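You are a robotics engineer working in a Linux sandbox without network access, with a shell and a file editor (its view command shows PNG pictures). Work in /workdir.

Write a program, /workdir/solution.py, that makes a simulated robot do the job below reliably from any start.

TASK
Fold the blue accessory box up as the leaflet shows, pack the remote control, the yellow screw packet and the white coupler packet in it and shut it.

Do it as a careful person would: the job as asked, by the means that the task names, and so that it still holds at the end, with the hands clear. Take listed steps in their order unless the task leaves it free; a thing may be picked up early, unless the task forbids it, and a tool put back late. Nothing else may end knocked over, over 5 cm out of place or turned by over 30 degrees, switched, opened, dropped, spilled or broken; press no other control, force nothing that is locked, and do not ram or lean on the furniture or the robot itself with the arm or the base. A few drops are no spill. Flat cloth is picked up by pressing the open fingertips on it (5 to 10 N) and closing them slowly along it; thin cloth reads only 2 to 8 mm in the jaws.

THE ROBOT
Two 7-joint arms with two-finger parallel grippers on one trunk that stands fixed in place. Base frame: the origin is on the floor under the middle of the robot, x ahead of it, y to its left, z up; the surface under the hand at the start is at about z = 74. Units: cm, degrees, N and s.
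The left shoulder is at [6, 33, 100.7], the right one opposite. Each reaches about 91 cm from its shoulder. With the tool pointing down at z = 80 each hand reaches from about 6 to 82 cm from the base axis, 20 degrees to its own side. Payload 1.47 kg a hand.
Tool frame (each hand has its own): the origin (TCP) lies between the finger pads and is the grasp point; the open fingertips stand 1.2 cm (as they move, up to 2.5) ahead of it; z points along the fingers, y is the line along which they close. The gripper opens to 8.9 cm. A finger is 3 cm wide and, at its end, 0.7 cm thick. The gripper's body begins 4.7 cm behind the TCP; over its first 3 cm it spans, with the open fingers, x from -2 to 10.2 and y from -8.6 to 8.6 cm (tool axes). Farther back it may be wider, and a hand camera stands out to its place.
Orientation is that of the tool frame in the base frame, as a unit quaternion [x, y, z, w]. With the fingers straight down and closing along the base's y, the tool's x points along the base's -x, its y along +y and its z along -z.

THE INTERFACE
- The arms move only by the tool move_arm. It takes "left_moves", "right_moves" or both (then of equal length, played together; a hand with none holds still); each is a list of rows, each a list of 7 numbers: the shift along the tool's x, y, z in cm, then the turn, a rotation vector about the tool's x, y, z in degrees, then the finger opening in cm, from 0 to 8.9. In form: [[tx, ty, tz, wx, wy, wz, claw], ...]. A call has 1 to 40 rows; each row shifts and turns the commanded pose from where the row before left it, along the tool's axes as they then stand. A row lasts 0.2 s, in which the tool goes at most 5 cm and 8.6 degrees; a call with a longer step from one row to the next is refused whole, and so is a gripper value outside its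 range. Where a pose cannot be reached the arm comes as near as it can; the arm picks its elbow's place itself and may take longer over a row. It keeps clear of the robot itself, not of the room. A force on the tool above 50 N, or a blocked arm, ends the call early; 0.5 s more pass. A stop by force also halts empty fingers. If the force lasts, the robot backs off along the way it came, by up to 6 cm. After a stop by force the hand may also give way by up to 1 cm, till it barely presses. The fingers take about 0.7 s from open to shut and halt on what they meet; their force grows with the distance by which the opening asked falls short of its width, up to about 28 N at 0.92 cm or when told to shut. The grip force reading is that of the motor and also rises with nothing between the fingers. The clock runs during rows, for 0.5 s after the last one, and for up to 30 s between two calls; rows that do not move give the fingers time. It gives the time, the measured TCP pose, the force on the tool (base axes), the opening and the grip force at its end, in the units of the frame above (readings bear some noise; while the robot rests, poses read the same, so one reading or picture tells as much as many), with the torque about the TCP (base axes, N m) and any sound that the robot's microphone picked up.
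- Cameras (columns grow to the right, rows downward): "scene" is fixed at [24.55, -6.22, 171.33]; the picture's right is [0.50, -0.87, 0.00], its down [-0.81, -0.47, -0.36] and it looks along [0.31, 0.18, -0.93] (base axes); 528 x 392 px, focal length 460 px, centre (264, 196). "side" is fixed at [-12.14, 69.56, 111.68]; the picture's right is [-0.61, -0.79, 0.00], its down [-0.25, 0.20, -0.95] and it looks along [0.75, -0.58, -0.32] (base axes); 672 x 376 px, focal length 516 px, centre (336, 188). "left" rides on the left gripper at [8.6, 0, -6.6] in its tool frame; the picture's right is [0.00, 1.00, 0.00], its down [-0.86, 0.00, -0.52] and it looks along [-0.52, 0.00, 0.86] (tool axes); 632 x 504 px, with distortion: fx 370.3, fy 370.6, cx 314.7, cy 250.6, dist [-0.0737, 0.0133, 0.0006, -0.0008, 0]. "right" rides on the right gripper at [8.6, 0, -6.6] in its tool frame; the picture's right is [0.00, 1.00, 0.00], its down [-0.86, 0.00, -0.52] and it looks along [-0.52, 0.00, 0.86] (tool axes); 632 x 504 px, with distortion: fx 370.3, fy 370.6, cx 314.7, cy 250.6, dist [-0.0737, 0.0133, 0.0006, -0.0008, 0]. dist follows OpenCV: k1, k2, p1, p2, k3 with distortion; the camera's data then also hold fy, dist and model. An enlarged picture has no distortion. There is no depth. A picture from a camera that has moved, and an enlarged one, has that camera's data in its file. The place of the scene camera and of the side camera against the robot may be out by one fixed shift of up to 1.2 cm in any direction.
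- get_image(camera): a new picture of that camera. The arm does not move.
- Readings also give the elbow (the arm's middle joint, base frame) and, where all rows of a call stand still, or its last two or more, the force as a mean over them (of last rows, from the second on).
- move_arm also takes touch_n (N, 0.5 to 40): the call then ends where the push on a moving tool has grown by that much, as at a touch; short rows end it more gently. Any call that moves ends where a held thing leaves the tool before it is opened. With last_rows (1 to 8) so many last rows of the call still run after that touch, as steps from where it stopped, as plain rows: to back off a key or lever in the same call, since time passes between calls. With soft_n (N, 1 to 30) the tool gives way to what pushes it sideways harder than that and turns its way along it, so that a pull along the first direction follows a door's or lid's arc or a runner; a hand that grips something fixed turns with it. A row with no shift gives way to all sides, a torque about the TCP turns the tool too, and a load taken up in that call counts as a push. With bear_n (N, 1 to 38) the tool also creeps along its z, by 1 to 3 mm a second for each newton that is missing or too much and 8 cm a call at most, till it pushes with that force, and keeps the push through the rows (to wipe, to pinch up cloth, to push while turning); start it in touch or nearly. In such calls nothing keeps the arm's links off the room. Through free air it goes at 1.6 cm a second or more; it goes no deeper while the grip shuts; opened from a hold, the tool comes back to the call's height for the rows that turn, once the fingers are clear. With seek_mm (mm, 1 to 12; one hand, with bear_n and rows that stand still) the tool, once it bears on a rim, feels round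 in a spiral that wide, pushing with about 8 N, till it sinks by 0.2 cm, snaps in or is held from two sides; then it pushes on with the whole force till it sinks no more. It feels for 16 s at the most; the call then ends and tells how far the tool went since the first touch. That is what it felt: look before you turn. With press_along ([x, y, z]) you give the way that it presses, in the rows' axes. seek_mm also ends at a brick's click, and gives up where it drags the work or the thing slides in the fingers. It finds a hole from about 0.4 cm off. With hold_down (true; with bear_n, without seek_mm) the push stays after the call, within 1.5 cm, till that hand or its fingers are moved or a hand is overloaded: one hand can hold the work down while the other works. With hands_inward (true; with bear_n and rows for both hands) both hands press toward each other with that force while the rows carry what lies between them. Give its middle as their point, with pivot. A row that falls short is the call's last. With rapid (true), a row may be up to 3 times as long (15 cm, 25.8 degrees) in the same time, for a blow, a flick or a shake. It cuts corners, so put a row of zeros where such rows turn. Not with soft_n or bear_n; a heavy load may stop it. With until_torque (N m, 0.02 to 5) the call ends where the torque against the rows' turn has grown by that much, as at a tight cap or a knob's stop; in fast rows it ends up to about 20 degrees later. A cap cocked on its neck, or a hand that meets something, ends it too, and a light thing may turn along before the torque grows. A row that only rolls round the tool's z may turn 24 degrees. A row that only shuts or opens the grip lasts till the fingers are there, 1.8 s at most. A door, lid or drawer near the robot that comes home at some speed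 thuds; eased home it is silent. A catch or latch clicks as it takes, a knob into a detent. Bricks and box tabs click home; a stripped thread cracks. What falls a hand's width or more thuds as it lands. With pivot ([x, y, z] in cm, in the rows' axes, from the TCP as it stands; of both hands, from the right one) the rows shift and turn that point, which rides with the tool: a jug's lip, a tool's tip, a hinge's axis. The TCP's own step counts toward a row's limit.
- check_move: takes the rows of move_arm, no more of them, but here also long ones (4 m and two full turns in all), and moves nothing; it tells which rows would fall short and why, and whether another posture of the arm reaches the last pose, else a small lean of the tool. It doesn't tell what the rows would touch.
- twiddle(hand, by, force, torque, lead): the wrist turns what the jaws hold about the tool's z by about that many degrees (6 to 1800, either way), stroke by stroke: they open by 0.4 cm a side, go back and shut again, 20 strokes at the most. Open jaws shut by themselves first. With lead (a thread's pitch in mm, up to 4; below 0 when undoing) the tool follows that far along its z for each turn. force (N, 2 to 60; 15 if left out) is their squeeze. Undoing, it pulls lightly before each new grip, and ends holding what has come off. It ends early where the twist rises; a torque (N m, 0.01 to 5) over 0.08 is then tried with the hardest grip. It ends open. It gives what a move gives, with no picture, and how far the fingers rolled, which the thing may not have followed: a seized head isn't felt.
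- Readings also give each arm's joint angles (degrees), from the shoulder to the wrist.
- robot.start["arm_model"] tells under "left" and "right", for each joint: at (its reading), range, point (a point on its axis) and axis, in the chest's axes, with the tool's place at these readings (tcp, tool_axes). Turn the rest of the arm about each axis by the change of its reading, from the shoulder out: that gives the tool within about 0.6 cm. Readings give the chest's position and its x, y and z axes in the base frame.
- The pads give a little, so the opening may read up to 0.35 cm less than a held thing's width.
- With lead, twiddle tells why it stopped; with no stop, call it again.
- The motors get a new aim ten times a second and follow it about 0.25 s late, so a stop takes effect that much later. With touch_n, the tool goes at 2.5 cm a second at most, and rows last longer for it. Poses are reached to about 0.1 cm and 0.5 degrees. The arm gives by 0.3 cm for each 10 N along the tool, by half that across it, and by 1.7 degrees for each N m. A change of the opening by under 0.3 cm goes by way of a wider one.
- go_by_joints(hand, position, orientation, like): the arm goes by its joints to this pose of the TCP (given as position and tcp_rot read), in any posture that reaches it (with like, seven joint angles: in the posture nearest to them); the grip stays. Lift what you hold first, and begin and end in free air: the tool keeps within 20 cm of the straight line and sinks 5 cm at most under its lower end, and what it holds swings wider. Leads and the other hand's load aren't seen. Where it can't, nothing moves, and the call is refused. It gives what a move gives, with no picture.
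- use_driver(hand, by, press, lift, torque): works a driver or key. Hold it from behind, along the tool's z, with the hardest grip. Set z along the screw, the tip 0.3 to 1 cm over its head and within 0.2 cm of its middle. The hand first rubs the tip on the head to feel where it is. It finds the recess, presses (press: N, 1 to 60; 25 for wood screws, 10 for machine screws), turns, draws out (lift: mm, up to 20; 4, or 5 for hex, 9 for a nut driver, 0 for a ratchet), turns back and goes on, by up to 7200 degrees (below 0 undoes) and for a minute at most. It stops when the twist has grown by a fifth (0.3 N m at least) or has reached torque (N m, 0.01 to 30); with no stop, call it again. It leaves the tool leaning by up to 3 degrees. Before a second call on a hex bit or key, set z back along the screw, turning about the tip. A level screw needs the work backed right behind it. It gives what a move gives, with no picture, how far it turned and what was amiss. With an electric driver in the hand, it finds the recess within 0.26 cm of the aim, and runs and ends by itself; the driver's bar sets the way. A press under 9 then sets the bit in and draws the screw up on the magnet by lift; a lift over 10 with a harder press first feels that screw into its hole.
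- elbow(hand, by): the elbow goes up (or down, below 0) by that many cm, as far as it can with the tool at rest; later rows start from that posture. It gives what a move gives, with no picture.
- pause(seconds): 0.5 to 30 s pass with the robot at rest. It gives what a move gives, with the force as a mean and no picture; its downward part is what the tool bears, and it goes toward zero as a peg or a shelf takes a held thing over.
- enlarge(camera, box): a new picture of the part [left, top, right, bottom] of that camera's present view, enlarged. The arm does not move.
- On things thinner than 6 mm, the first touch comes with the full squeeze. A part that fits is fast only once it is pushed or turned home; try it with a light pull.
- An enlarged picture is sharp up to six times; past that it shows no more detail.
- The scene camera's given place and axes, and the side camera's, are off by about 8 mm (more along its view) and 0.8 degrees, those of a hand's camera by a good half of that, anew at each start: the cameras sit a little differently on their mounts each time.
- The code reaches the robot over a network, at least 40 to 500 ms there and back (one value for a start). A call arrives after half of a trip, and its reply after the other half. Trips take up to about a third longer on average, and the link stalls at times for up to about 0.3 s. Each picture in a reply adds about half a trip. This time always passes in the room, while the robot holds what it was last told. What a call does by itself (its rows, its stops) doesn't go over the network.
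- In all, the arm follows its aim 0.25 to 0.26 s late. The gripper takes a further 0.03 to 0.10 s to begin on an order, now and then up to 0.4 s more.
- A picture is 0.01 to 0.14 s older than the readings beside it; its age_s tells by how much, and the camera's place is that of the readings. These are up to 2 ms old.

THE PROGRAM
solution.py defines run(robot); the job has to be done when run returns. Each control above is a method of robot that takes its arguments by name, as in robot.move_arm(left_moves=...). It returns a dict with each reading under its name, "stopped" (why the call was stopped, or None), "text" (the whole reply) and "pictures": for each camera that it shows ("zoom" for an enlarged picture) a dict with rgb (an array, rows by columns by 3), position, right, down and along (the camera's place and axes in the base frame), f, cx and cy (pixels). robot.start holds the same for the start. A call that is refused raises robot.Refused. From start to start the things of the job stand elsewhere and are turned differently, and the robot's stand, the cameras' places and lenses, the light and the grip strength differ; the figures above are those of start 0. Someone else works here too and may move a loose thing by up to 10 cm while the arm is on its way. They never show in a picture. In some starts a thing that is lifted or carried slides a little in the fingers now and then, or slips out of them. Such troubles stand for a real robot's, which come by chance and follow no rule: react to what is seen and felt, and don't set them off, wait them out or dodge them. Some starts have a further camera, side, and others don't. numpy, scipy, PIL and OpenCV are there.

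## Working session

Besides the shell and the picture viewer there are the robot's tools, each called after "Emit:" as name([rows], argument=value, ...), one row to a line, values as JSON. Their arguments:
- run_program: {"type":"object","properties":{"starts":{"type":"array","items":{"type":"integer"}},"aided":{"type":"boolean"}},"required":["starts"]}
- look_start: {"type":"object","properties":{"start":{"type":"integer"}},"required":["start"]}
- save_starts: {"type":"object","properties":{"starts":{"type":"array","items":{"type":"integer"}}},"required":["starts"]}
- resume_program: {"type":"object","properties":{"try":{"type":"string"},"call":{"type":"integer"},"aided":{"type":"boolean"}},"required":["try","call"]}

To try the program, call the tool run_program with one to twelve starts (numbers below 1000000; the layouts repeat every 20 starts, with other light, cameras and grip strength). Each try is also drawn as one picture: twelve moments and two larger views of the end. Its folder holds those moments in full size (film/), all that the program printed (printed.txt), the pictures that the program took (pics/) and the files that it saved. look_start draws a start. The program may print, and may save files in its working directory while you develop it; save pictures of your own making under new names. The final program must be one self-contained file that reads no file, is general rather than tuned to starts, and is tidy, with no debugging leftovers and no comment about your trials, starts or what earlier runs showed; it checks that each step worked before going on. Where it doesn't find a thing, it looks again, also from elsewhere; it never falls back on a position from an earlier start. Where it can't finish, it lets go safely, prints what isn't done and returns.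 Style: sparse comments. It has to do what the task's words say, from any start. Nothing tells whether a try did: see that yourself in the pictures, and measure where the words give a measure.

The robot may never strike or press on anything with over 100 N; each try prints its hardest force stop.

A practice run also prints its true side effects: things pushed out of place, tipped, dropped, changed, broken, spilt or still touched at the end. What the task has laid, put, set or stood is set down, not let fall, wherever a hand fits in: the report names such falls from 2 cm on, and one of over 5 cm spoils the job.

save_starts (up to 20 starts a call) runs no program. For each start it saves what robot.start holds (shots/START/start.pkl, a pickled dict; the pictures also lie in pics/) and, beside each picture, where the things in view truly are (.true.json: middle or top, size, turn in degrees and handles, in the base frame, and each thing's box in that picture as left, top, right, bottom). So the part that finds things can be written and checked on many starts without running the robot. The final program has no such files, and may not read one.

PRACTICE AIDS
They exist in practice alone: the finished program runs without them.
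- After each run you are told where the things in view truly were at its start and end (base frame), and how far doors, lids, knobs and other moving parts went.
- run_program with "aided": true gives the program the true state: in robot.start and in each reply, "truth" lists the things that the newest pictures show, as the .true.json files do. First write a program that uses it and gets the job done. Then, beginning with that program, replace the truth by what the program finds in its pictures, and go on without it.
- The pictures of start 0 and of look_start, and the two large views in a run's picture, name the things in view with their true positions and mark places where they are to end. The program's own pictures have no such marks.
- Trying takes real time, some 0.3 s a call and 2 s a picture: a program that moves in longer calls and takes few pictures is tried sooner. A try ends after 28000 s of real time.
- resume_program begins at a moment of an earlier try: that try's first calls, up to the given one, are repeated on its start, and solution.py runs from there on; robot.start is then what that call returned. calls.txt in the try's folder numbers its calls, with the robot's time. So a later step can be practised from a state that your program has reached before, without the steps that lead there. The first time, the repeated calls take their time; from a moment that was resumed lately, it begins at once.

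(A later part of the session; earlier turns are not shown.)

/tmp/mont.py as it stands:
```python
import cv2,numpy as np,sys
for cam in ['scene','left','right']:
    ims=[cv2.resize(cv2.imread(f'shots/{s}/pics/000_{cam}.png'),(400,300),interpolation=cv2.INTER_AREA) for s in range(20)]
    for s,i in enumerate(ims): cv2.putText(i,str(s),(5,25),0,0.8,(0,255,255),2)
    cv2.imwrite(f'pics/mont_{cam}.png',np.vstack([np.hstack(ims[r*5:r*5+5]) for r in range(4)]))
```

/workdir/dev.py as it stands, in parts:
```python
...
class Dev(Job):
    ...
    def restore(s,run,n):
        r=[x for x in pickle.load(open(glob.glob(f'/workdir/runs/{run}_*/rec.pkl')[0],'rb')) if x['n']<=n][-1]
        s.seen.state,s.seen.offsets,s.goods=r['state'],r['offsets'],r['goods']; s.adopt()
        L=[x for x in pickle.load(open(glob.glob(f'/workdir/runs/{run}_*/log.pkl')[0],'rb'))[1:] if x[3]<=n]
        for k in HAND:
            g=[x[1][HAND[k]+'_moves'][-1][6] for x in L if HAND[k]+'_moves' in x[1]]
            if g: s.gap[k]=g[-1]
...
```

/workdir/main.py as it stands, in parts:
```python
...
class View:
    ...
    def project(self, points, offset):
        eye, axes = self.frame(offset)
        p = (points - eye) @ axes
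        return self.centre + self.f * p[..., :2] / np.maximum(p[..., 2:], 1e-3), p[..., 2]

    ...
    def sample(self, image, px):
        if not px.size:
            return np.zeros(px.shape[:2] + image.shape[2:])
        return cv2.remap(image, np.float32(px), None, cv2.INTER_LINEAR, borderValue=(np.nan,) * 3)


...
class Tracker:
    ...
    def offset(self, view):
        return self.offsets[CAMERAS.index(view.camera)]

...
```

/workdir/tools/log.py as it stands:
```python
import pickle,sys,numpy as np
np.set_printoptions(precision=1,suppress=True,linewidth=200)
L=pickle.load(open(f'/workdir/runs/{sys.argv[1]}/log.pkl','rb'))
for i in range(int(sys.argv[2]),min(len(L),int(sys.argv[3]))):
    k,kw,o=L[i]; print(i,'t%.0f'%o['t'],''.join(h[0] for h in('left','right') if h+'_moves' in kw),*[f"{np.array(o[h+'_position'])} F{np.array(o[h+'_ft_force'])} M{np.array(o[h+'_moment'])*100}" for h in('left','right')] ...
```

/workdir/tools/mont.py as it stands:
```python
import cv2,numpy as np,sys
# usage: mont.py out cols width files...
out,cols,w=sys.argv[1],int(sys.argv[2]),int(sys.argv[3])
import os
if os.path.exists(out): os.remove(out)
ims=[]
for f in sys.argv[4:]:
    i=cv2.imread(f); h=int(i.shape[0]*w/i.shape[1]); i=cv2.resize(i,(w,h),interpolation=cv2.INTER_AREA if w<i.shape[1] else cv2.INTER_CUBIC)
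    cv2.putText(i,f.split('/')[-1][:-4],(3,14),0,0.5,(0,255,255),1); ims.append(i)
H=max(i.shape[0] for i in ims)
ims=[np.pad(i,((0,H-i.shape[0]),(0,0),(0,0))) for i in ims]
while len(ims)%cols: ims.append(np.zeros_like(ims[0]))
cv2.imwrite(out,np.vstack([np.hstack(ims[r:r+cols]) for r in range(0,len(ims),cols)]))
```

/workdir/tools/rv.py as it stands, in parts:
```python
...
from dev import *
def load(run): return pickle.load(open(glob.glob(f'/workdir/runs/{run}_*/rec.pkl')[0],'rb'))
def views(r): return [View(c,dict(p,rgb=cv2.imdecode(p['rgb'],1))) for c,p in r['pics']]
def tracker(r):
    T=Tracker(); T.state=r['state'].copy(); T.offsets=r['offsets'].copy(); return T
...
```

View /workdir/runs/044_start9/film.png

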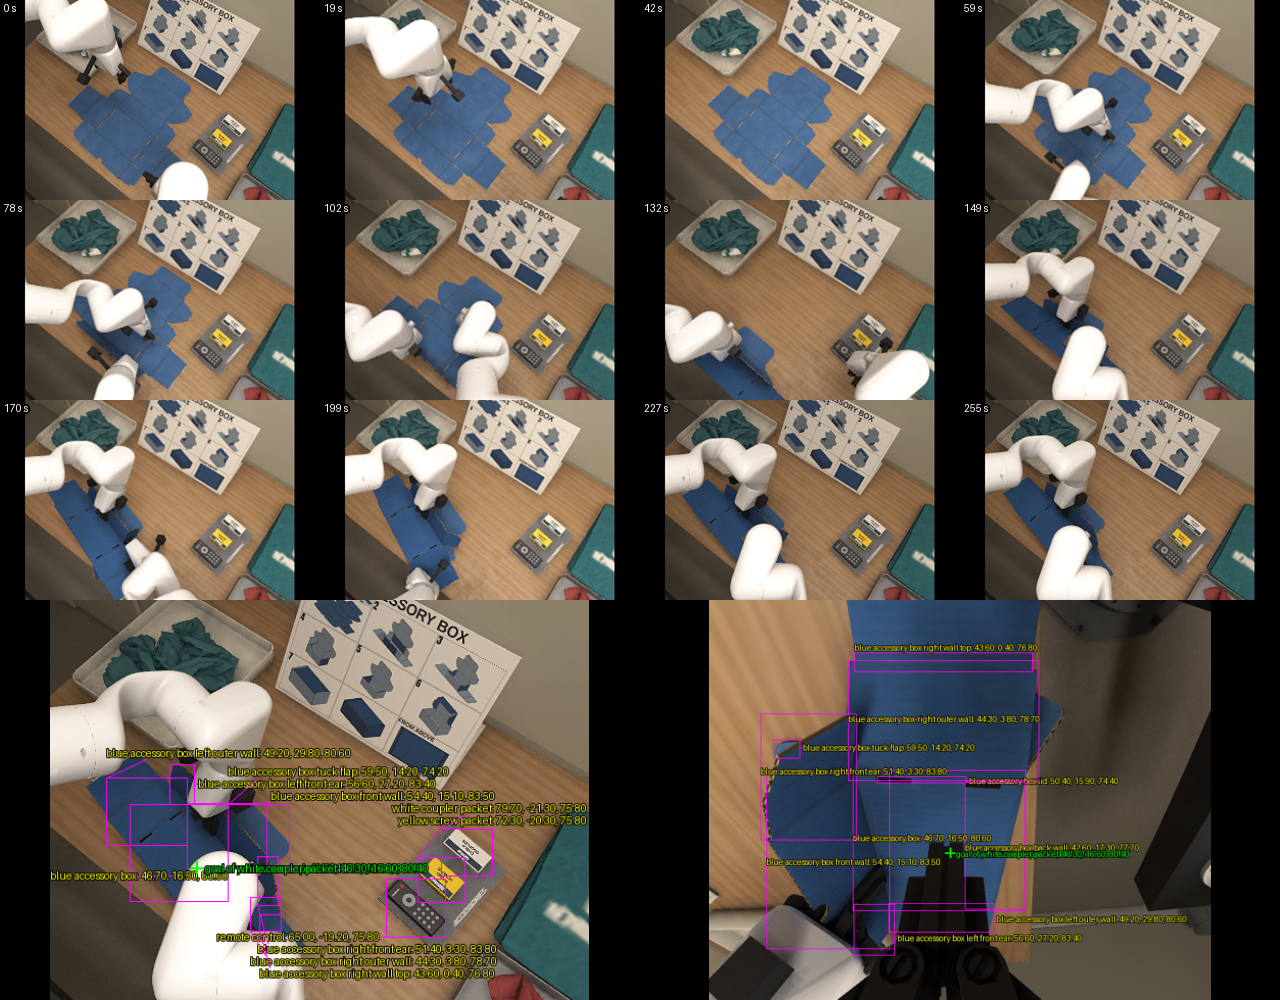

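```bash
cd /workdir && python tools/log.py 044_start9 33 48; sed -n 40,60p runs/044_start9/calls.txt | cut -c1-200; python tools/log.py 044_start0 33 48
```

```text
40 87.2 s move_arm
41 88.3 s go_by_joints
42 92.3 s move_arm
43 94.5 s move_arm
44 96.5 s move_arm
45 98.8 s move_arm
46 101.7 s move_arm
47 104.0 s move_arm
48 105.6 s move_arm
49 110.0 s move_arm
50 112.0 s move_arm
51 115.6 s move_arm
52 118.1 s move_arm
53 124.9 s move_arm
54 131.1 s move_arm
55 131.4 s enlarge
56 131.8 s get_image
57 132.2 s get_image
58 133.0 s get_image
59 136.8 s move_arm
60 138.3 s move_armTraceback (most recent call last):
  File "/workdir/tools/log.py", line 5, in <module>
    k,kw,o=L[i]; print(i,'t%.0f'%o['t'],''.join(h[0] for h in('left','right') if h+'_moves' in kw),*[f"{np.array(o[h+'_position'])} F{np.array(o[h+'_ft_force'])} M{np.array(o[h+'_moment'])*100}" for h in('left','right')])
    ^^^^^^
ValueError: too many values to unpack (expected 3)
Traceback (most recent call last):
  File "/workdir/tools/log.py", line 5, in <module>
    k,kw,o=L[i]; print(i,'t%.0f'%o['t'],''.join(h[0] for h in('left','right') if h+'_moves' in kw),*[f"{np.array(o[h+'_position'])} F{np.array(o[h+'_ft_force'])} M{np.array(o[h+'_moment'])*100}" for h in('left','right')])
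    ^^^^^^
ValueError: too many values to unpack (expected 3)
```

```bash
cd /workdir && cat > tools/log.py <<'E'
# log.py RUNDIR from to : calls with pose, force and (if logged) truth changes
import pickle,sys,numpy as np
np.set_printoptions(precision=1,suppress=True,linewidth=220)
L=pickle.load(open(f'/workdir/runs/{sys.argv[1]}/log.pkl','rb')); mem={}
for e in L[1:]:
    k,kw,o,n=e[:4]; T=e[4] if len(e)>4 else {}
    ch={a:b for a,b in T.items() if np.abs(np.array(b)-mem.get(a,0)).max()>(0.9 if np.ndim(b)==0 else 0.15)}; mem.update(ch)
    if int(sys.argv[2])<=n<=int(sys.argv[3]):
        hs=[h for h in('left','right') if h+'_moves' in kw or kw.get('hand')==h]
        print(n,'t%.0f'%o['t'],k[:4],'bear%s'%kw['bear_n'] if 'bear_n' in kw else '',*[f"{h[0]}{'*%d'%len(kw.get(h+'_moves',[])) if h in hs else ''}{np.array(o[h+'_position'])} F{np.array(o[h+'_ft_force']).round()} g{o[h+'_finger_gap']:.1f}" for h in('left','right') if h in hs or len(sys.argv)>4],(o['stopped'] or '')[:60],*[f'{a}={np.round(b,1) if np.ndim(b) else round(b)}' for a,b in ch.items()])
E
python tools/log.py 044_start0 66 89 b; python tools/log.py 044_start5 66 90 b
```

```text
66 t146 move  l[36.7 16.8 79.9] F[-2. -0. 12.] g0.3 r*19[34.  -1.1 79.6] F[-0. -0.  0.] g0.0 
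67 t151 move  l[36.8 16.8 79.8] F[-2.  1. 10.] g0.3 r*25[39.3  6.5 78.4] F[ 1. -1.  0.] g0.0 
68 t154 move  l[36.8 16.8 79.8] F[-2. -1. 10.] g0.3 r*12[37.3 -4.3 89.1] F[-0. -0.  0.] g0.0 
69 t158 move  l[36.8 16.9 79.8] F[-1. -0.  3.] g0.3 r*13[54.7 -3.6 78.9] F[-1. -2.  2.] g0.0 stopped in row 13 (right hand): the force on the tool passed
70 t164 move  l[36.9 16.8 79.8] F[ 1.  0. -0.] g0.3 r*30[47.2  5.8 78.5] F[-1. -0.  0.] g0.0 
71 t167 move  l[36.9 16.8 79.8] F[ 0. -1.  0.] g0.2 r*12[42.6 -9.7 84.8] F[0. 0. 0.] g0.0 
72 t170 move  l[36.9 16.8 79.8] F[1. 0. 2.] g0.2 r*10[59.   0.3 83.8] F[ 0. -1. -0.] g0.0 
73 t174 move  l[36.8 16.8 79.7] F[ 0. -0.  1.] g0.2 r*15[50.2  0.5 88.3] F[ 0. -1. -1.] g0.0 
74 t176 move  l[36.9 16.8 79.7] F[-1.  1.  5.] g0.2 r*7[ 56.5 -10.3  86. ] F[ 0.  0. -0.] g0.0 
75 t180 move  l[36.8 16.8 79.7] F[-1. -0.  1.] g0.2 r*18[41.9  0.6 92.9] F[-0.  0.  0.] g0.0 
79 t184 move  l*3[34.7 16.8 79.3] F[-2.  2.  6.] g0.2 r[41.9  0.5 92.9] F[-1.  1.  0.] g0.0 
80 t188 move  l[34.6 16.8 79.3] F[-0. -1.  1.] g0.2 r*18[ 40.1 -30.1 103.8] F[ 1. -0.  0.] g0.0 
81 t189 go_b  l[34.6 16.8 79.3] F[ 1. -1.  1.] g0.2 r*0[ 40. -30. 103.] F[-1. -0.  0.] g0.0 
82 t195 move  l[34.6 16.8 79.3] F[ 0. -0.  1.] g0.2 r*27[42.9  4.7 78.7] F[ 0. -0. -1.] g3.4 
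83 t197 move  l[34.6 16.9 79.3] F[-1.  1.  2.] g0.2 r*5[43.   4.6 78.5] F[-0. -2. -1.] g0.3 
84 t200 move  l*8[34.7 16.9 85.7] F[0. 0. 1.] g4.0 r[43.   4.6 78.6] F[ 0.  0. -1.] g0.3 
85 t203 move bear30 l[34.6 16.9 85.7] F[0. 0. 0.] g4.0 r*13[43.   5.  76.7] F[-9. -6. 30.] g0.5 
86 t205 move  l*5[42.  27.1 92.4] F[-0. -0.  0.] g0.0 r[43.   5.  76.7] F[-8. -6. 30.] g0.5 
67 t156 move  l[35.6 17.2 80. ] F[-5.  1. 18.] g0.3 r*19[32.6 -0.8 79.9] F[ 0.  0. -0.] g0.0 
68 t161 move  l[35.5 17.2 80. ] F[-5.  2. 20.] g0.3 r*25[38.   7.  78.4] F[ 4. -2.  1.] g0.0 
69 t164 move  l[35.6 17.2 80. ] F[-3.  2. 17.] g0.3 r*12[35.9 -3.5 88.9] F[-0. -0. -1.] g0.0 
70 t168 move  l[35.6 17.2 80. ] F[-3.  1. 16.] g0.3 r*13[52.4 -1.3 77.3] F[-0. -2. 11.] g0.0 
71 t174 move  l[35.6 17.2 80. ] F[-2.  1. 16.] g0.3 r*29[45.7  6.5 78.5] F[-0. -0. -0.] g0.0 
72 t178 move  l[35.6 17.2 80. ] F[-3.  2. 17.] g0.3 r*12[41.1 -8.9 84.9] F[ 0. -0. -1.] g0.0 
73 t180 move  l[35.6 17.2 79.9] F[-2.  2. 16.] g0.3 r*10[57.4  1.2 83.7] F[-0. -0.  0.] g0.0 
74 t184 move  l[35.6 17.2 79.9] F[-3.  2. 16.] g0.3 r*15[48.7  1.2 88.2] F[2. 0. 1.] g0.0 
75 t187 move  l[35.6 17.2 79.9] F[-3.  2. 15.] g0.3 r*7[55.3 -9.5 86. ] F[ 0. -1.  0.] g0.0 
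76 t191 move  l[35.6 17.2 79.9] F[-2.  2. 15.] g0.3 r*18[40.4  1.4 92.8] F[ 0. -0.  2.] g0.0 
80 t195 move  l*2[34.2 17.2 79.8] F[ 1.  1. 10.] g0.3 r[40.4  1.4 92.8] F[-0. -0.  1.] g0.0 
81 t199 move  l[34.1 17.2 79.7] F[-0. -0. 11.] g0.3 r*18[ 40.  -30.  103.9] F[-0.  0. -1.] g0.0 
82 t201 go_b  l[34.1 17.2 79.7] F[ 0.  1. 11.] g0.3 r*0[ 40.  -29.9 103. ] F[-0.  1.  0.] g0.0 
83 t207 move  l[34.  17.2 79.6] F[-0.  0.  8.] g0.3 r*27[41.4  4.8 77.9] F[ 0. -0. -1.] g3.5 
84 t209 move  l[34.  17.2 79.6] F[-0. -0. 10.] g0.3 r*5[41.5  4.8 77.9] F[-1.  0.  0.] g0.3 
85 t212 move  l*8[34.  17.4 85.4] F[-1. -1.  0.] g4.0 r[41.5  4.8 77.9] F[-0.  1.  0.] g0.3 
86 t216 move bear30 l[34.  17.4 85.4] F[ 0. -0.  0.] g4.0 r*13[41.6  5.  76.7] F[-8. -9. 30.] g0.3 
87 t218 move  l*5[40.4 27.6 92. ] F[-0. -0. -0.] g0.0 r[41.7  5.  76.7] F[-8. -9. 30.] g0.3 
```

```bash
cd /workdir && sed -i "s#glob.glob(f'/workdir/runs/{run}_\*/rec.pkl')#glob.glob(f'/workdir/runs/{run}*/rec.pkl')#; s#glob.glob(f'/workdir/runs/{run}_\*/log.pkl')#glob.glob(f'/workdir/runs/{run}*/log.pkl')#" tools/rv.py dev.py && RAW=1 python tools/rv.py 044_start0 65 78 89
```

```text
(no output)
```

View /tmp/m.png

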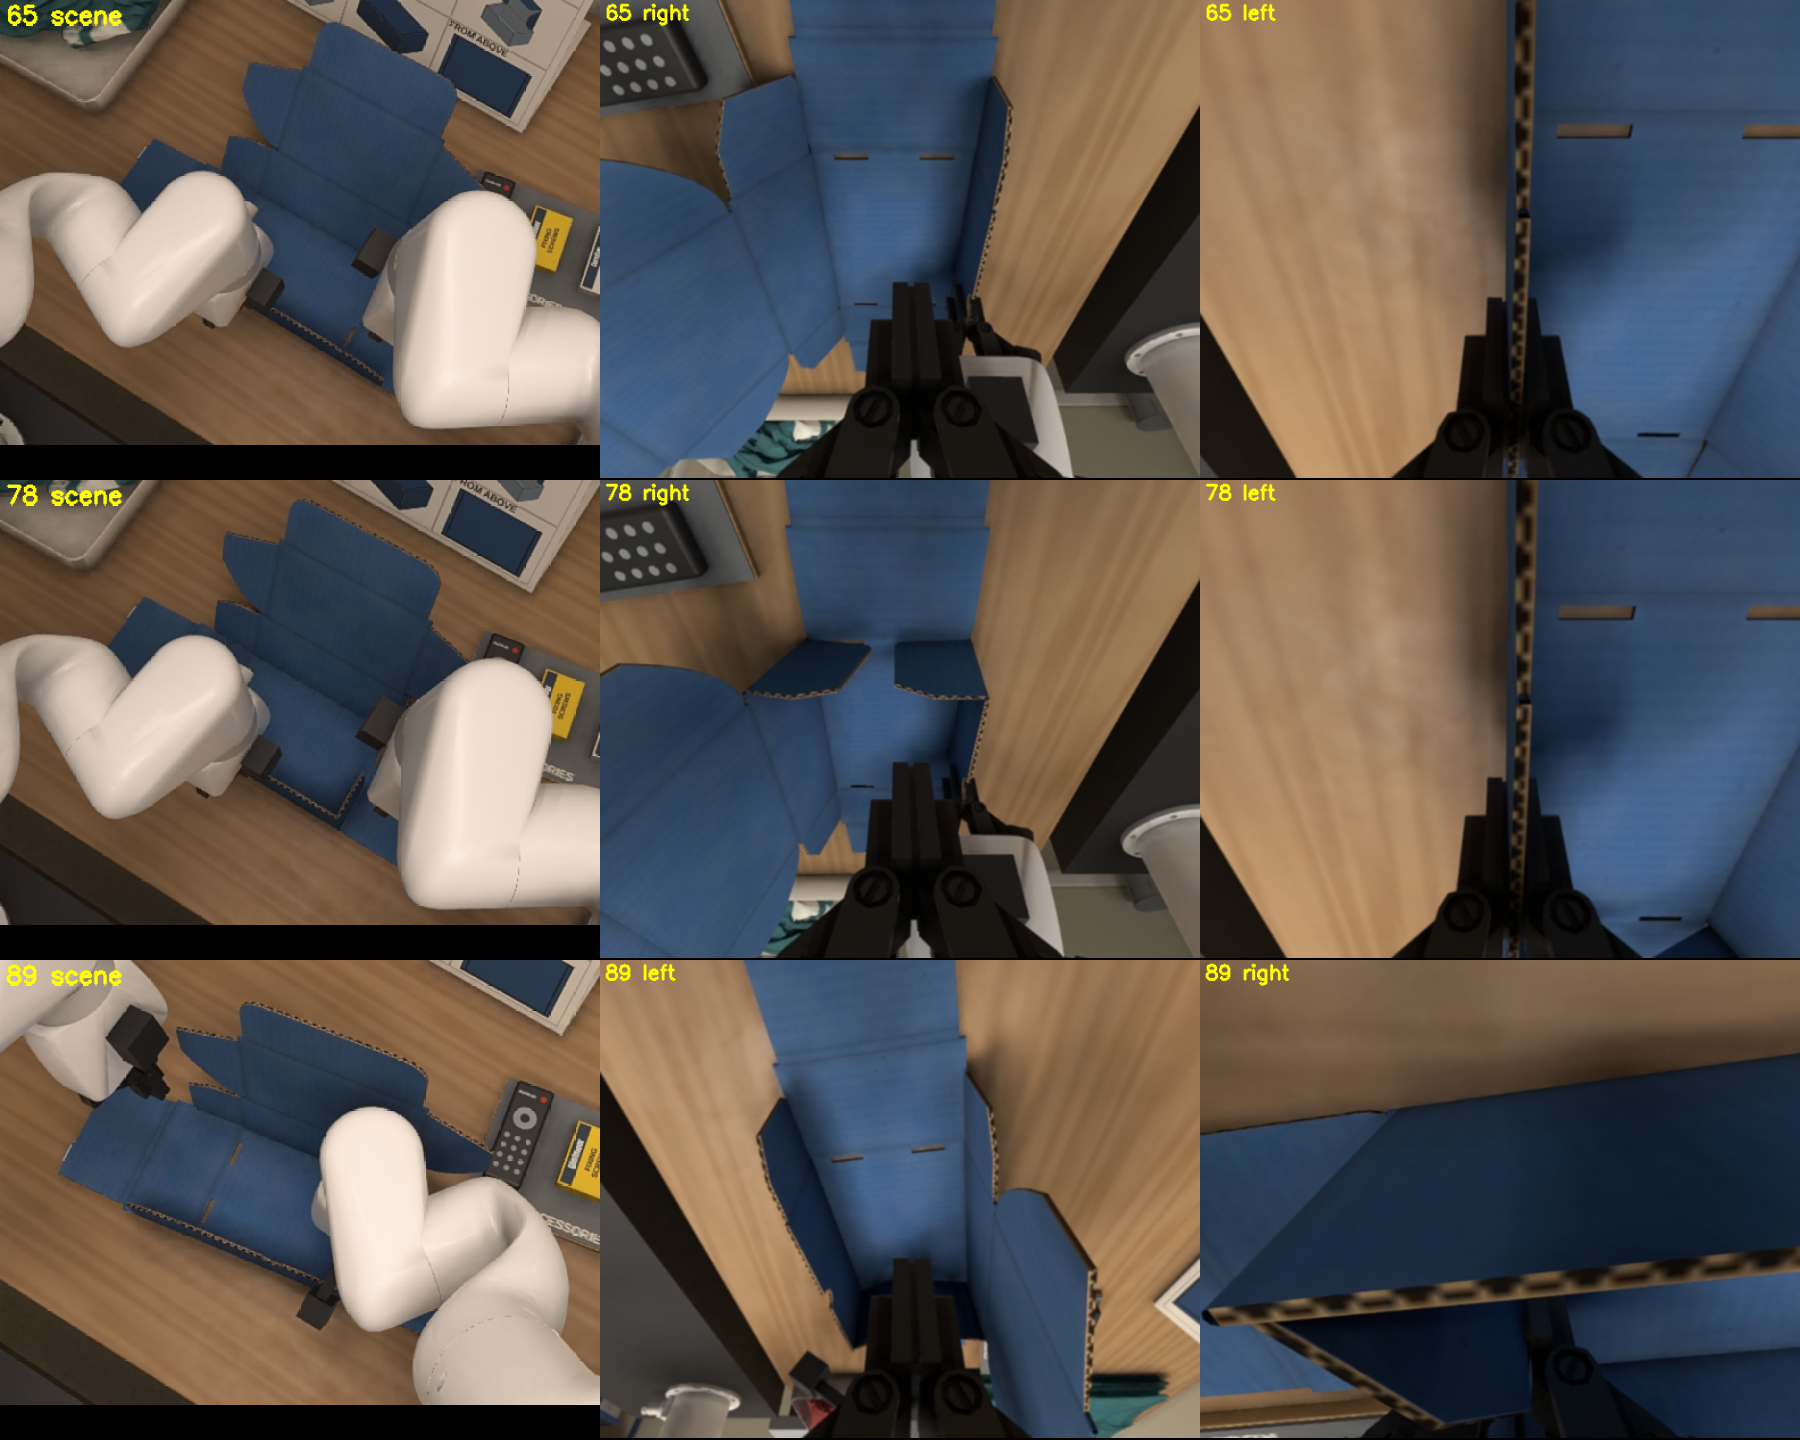

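```bash
cd /workdir && RAW=1 python tools/rv.py 044_start5 142 166 175 181 187 && python tools/log.py 044_start5 221 230
```

```text
221 t538 move  r*18[47.1 12.4 98.8] F[-0. -0. -0.] g5.8 
222 t540 move  r*6[46.5 12.4 94.2] F[0. 1. 3.] g4.4 
223 t544 move  r*14[40.1 13.  89.2] F[-2.  2.  3.] g4.2 
224 t546 move  r*4[39.4 13.  87.4] F[1. 2. 3.] g4.3 
225 t548 move  r*3[39.2 13.  87. ] F[-4. -6. 20.] g5.0 
226 t549 move  r*2[38.7 13.  84.4] F[2. 1. 2.] g5.6 
227 t552 move  r*12[36.  13.1 82. ] F[-1. -3. 11.] g7.2 
228 t554 move  r*6[34.9 13.  95.7] F[ 0. -0. -1.] g7.0 
229 t559 move  r*22[ 40.1 -29.9 103.1] F[-1. -1. -0.] g7.0 
230 t560 go_b  r*0[ 40. -30. 103.] F[ 1. -0.  0.] g7.0 
```

View /tmp/m.png

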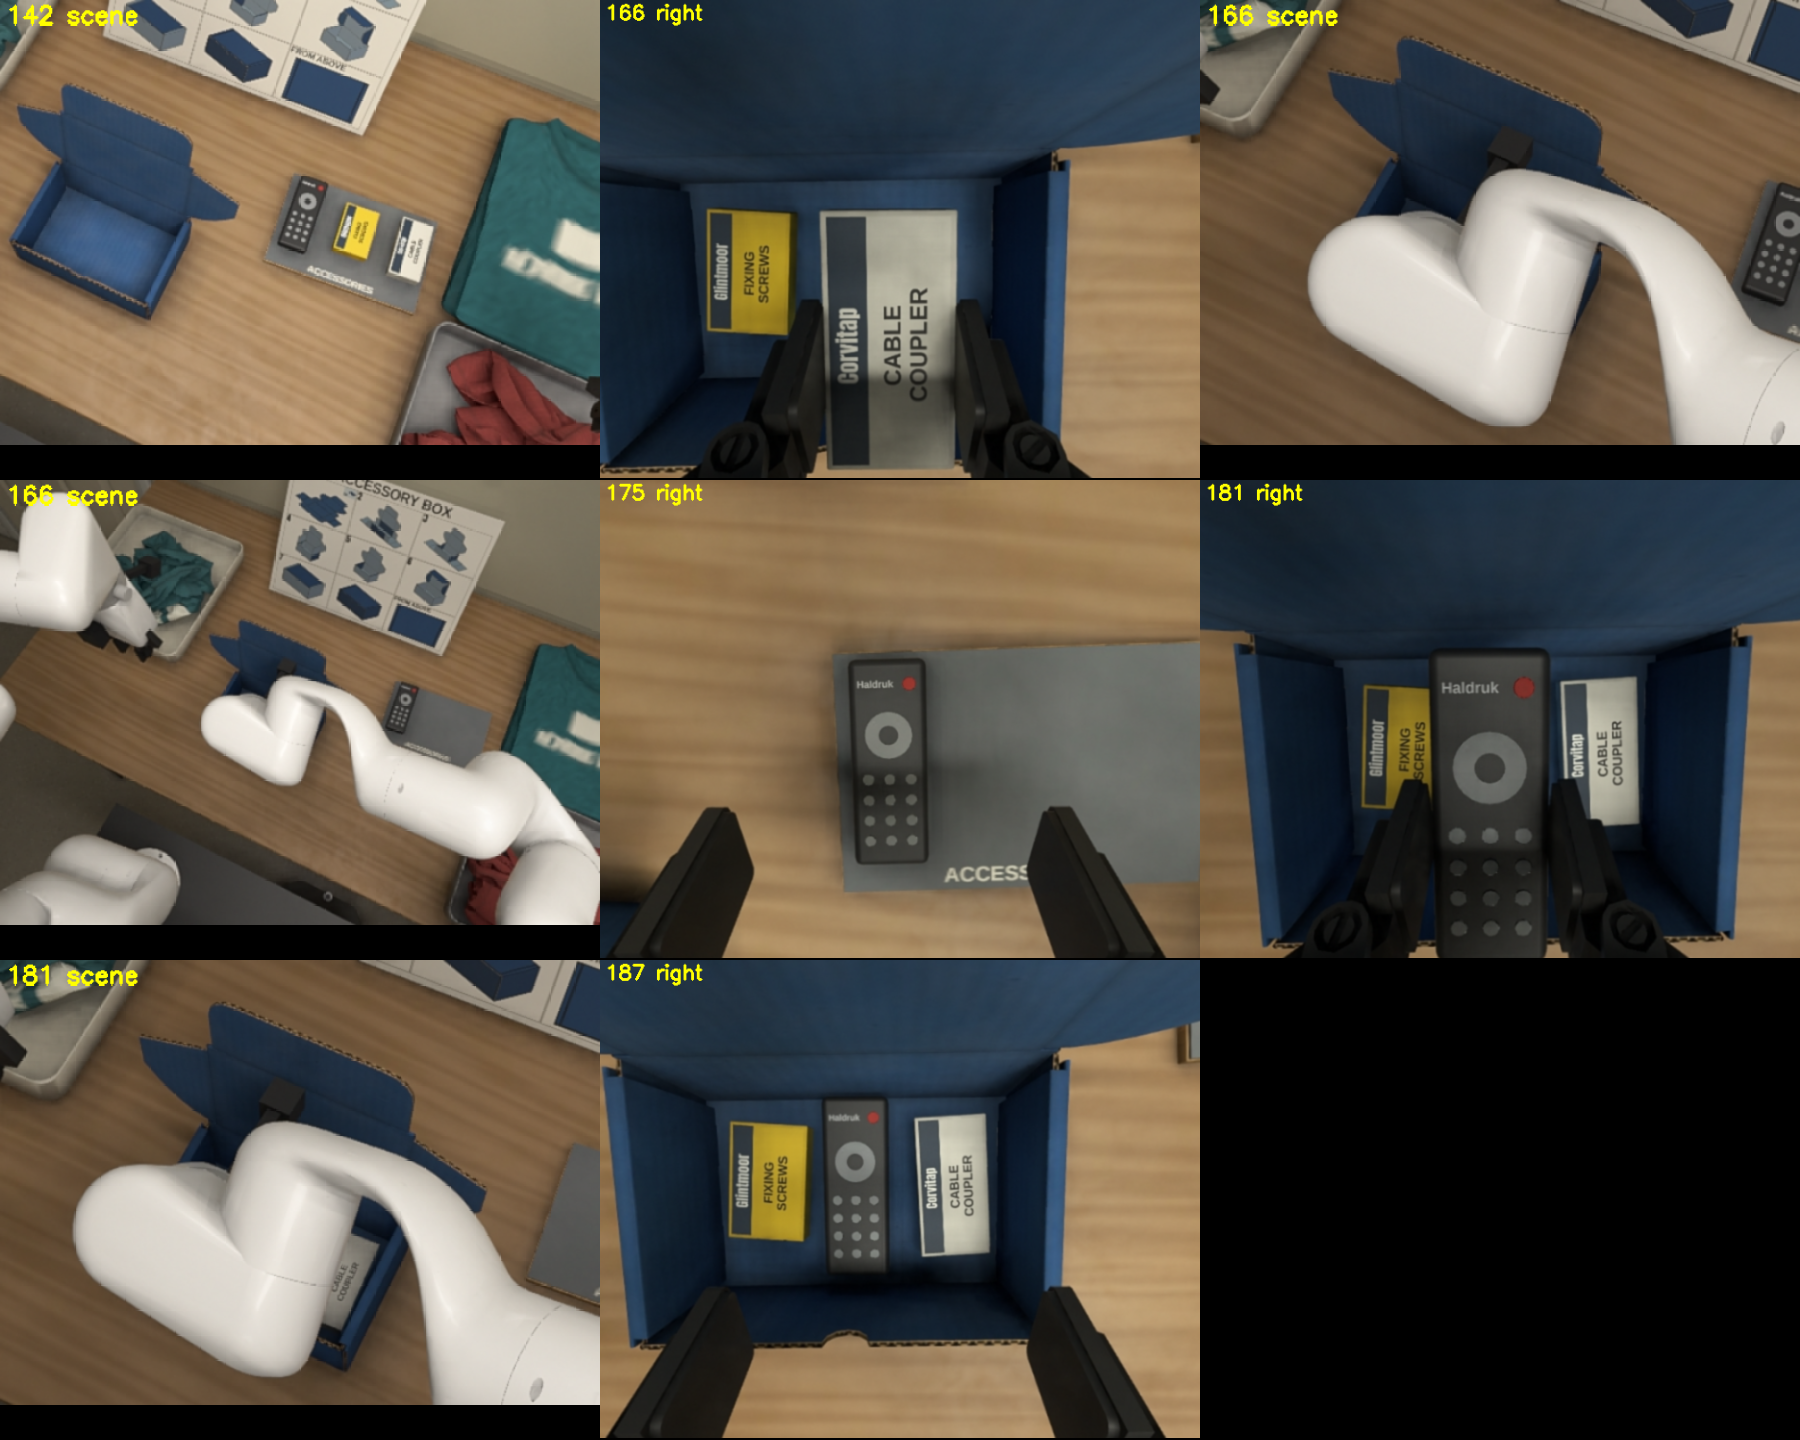

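```bash
cd /workdir && cat > /tmp/rect.py <<'E'
import sys; sys.path.insert(0,'/workdir/tools')
from rv import *
R=load('044_start5'); ims=[]
for r in R:
    if r['tag']=='found':
        name=r['extra'][0]; t=r['truth'][name]; v=views(r)[-1]; T=tracker(r); L,W,H=GOODS[name]; print(name,t)
        a,b=np.meshgrid(np.arange(-6.5,6.5,1/50)+.01,np.arange(3,-3,-1/50)-.01); az=(t['yaw']+90+90)%180-90
        c=np.array(t['centre'][:2])+([-.2,-.05] if 1 else 0)
        p=np.stack([c[0]+a*cos(az)-b*sin(az),c[1]+a*sin(az)+b*cos(az),0*a+75+H],-1)
        im=np.uint8(np.nan_to_num(v.sample(v.rgb,v.project(p,T.offset(v))[0])))[...,::-1].copy()
        for k in range(-6,7): cv2.line(im,(325+50*k,0),(325+50*k,10),(0,0,255)); cv2.putText(im,str(k),(320+50*k,24),0,.4,(0,0,255))
        for k in range(-2,3): cv2.line(im,(0,150-50*k),(10,150-50*k),(0,0,255)); cv2.putText(im,str(k),(12,154-50*k),0,.4,(0,0,255))
        ims.append(im)
cv2.imwrite('/tmp/m.png',np.vstack(ims))
E
python /tmp/rect.py; ls shots | head -50 | tr '\n' ' '; python tools/mont.py /tmp/n.png 5 380 $(for i in $(seq 0 19); do ls shots/$i/pics/*scene.png | head -1; done)
```

```text
yellow screw packet {'name': 'yellow screw packet', 'centre': [59.0, -4.2, 75.8], 'size': [4.6, 7.0, 1.6], 'yaw': -86.0, 'tilt': 0, 'foot_top_z': [75.0, 76.6]}
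white coupler packet {'name': 'white coupler packet', 'centre': [59.6, -11.7, 75.8], 'size': [4.2, 8.4, 1.7], 'yaw': -86.0, 'tilt': 0, 'foot_top_z': [75.0, 76.7]}
remote control {'name': 'remote control', 'centre': [58.4, 3.2, 75.8], 'size': [4.0, 11.0, 1.6], 'yaw': -86.0, 'tilt': 0, 'foot_top_z': [75.0, 76.6]}
0 1 10 11 12 13 14 15 16 17 18 19 2 3 4 5 6 7 8 9 
```

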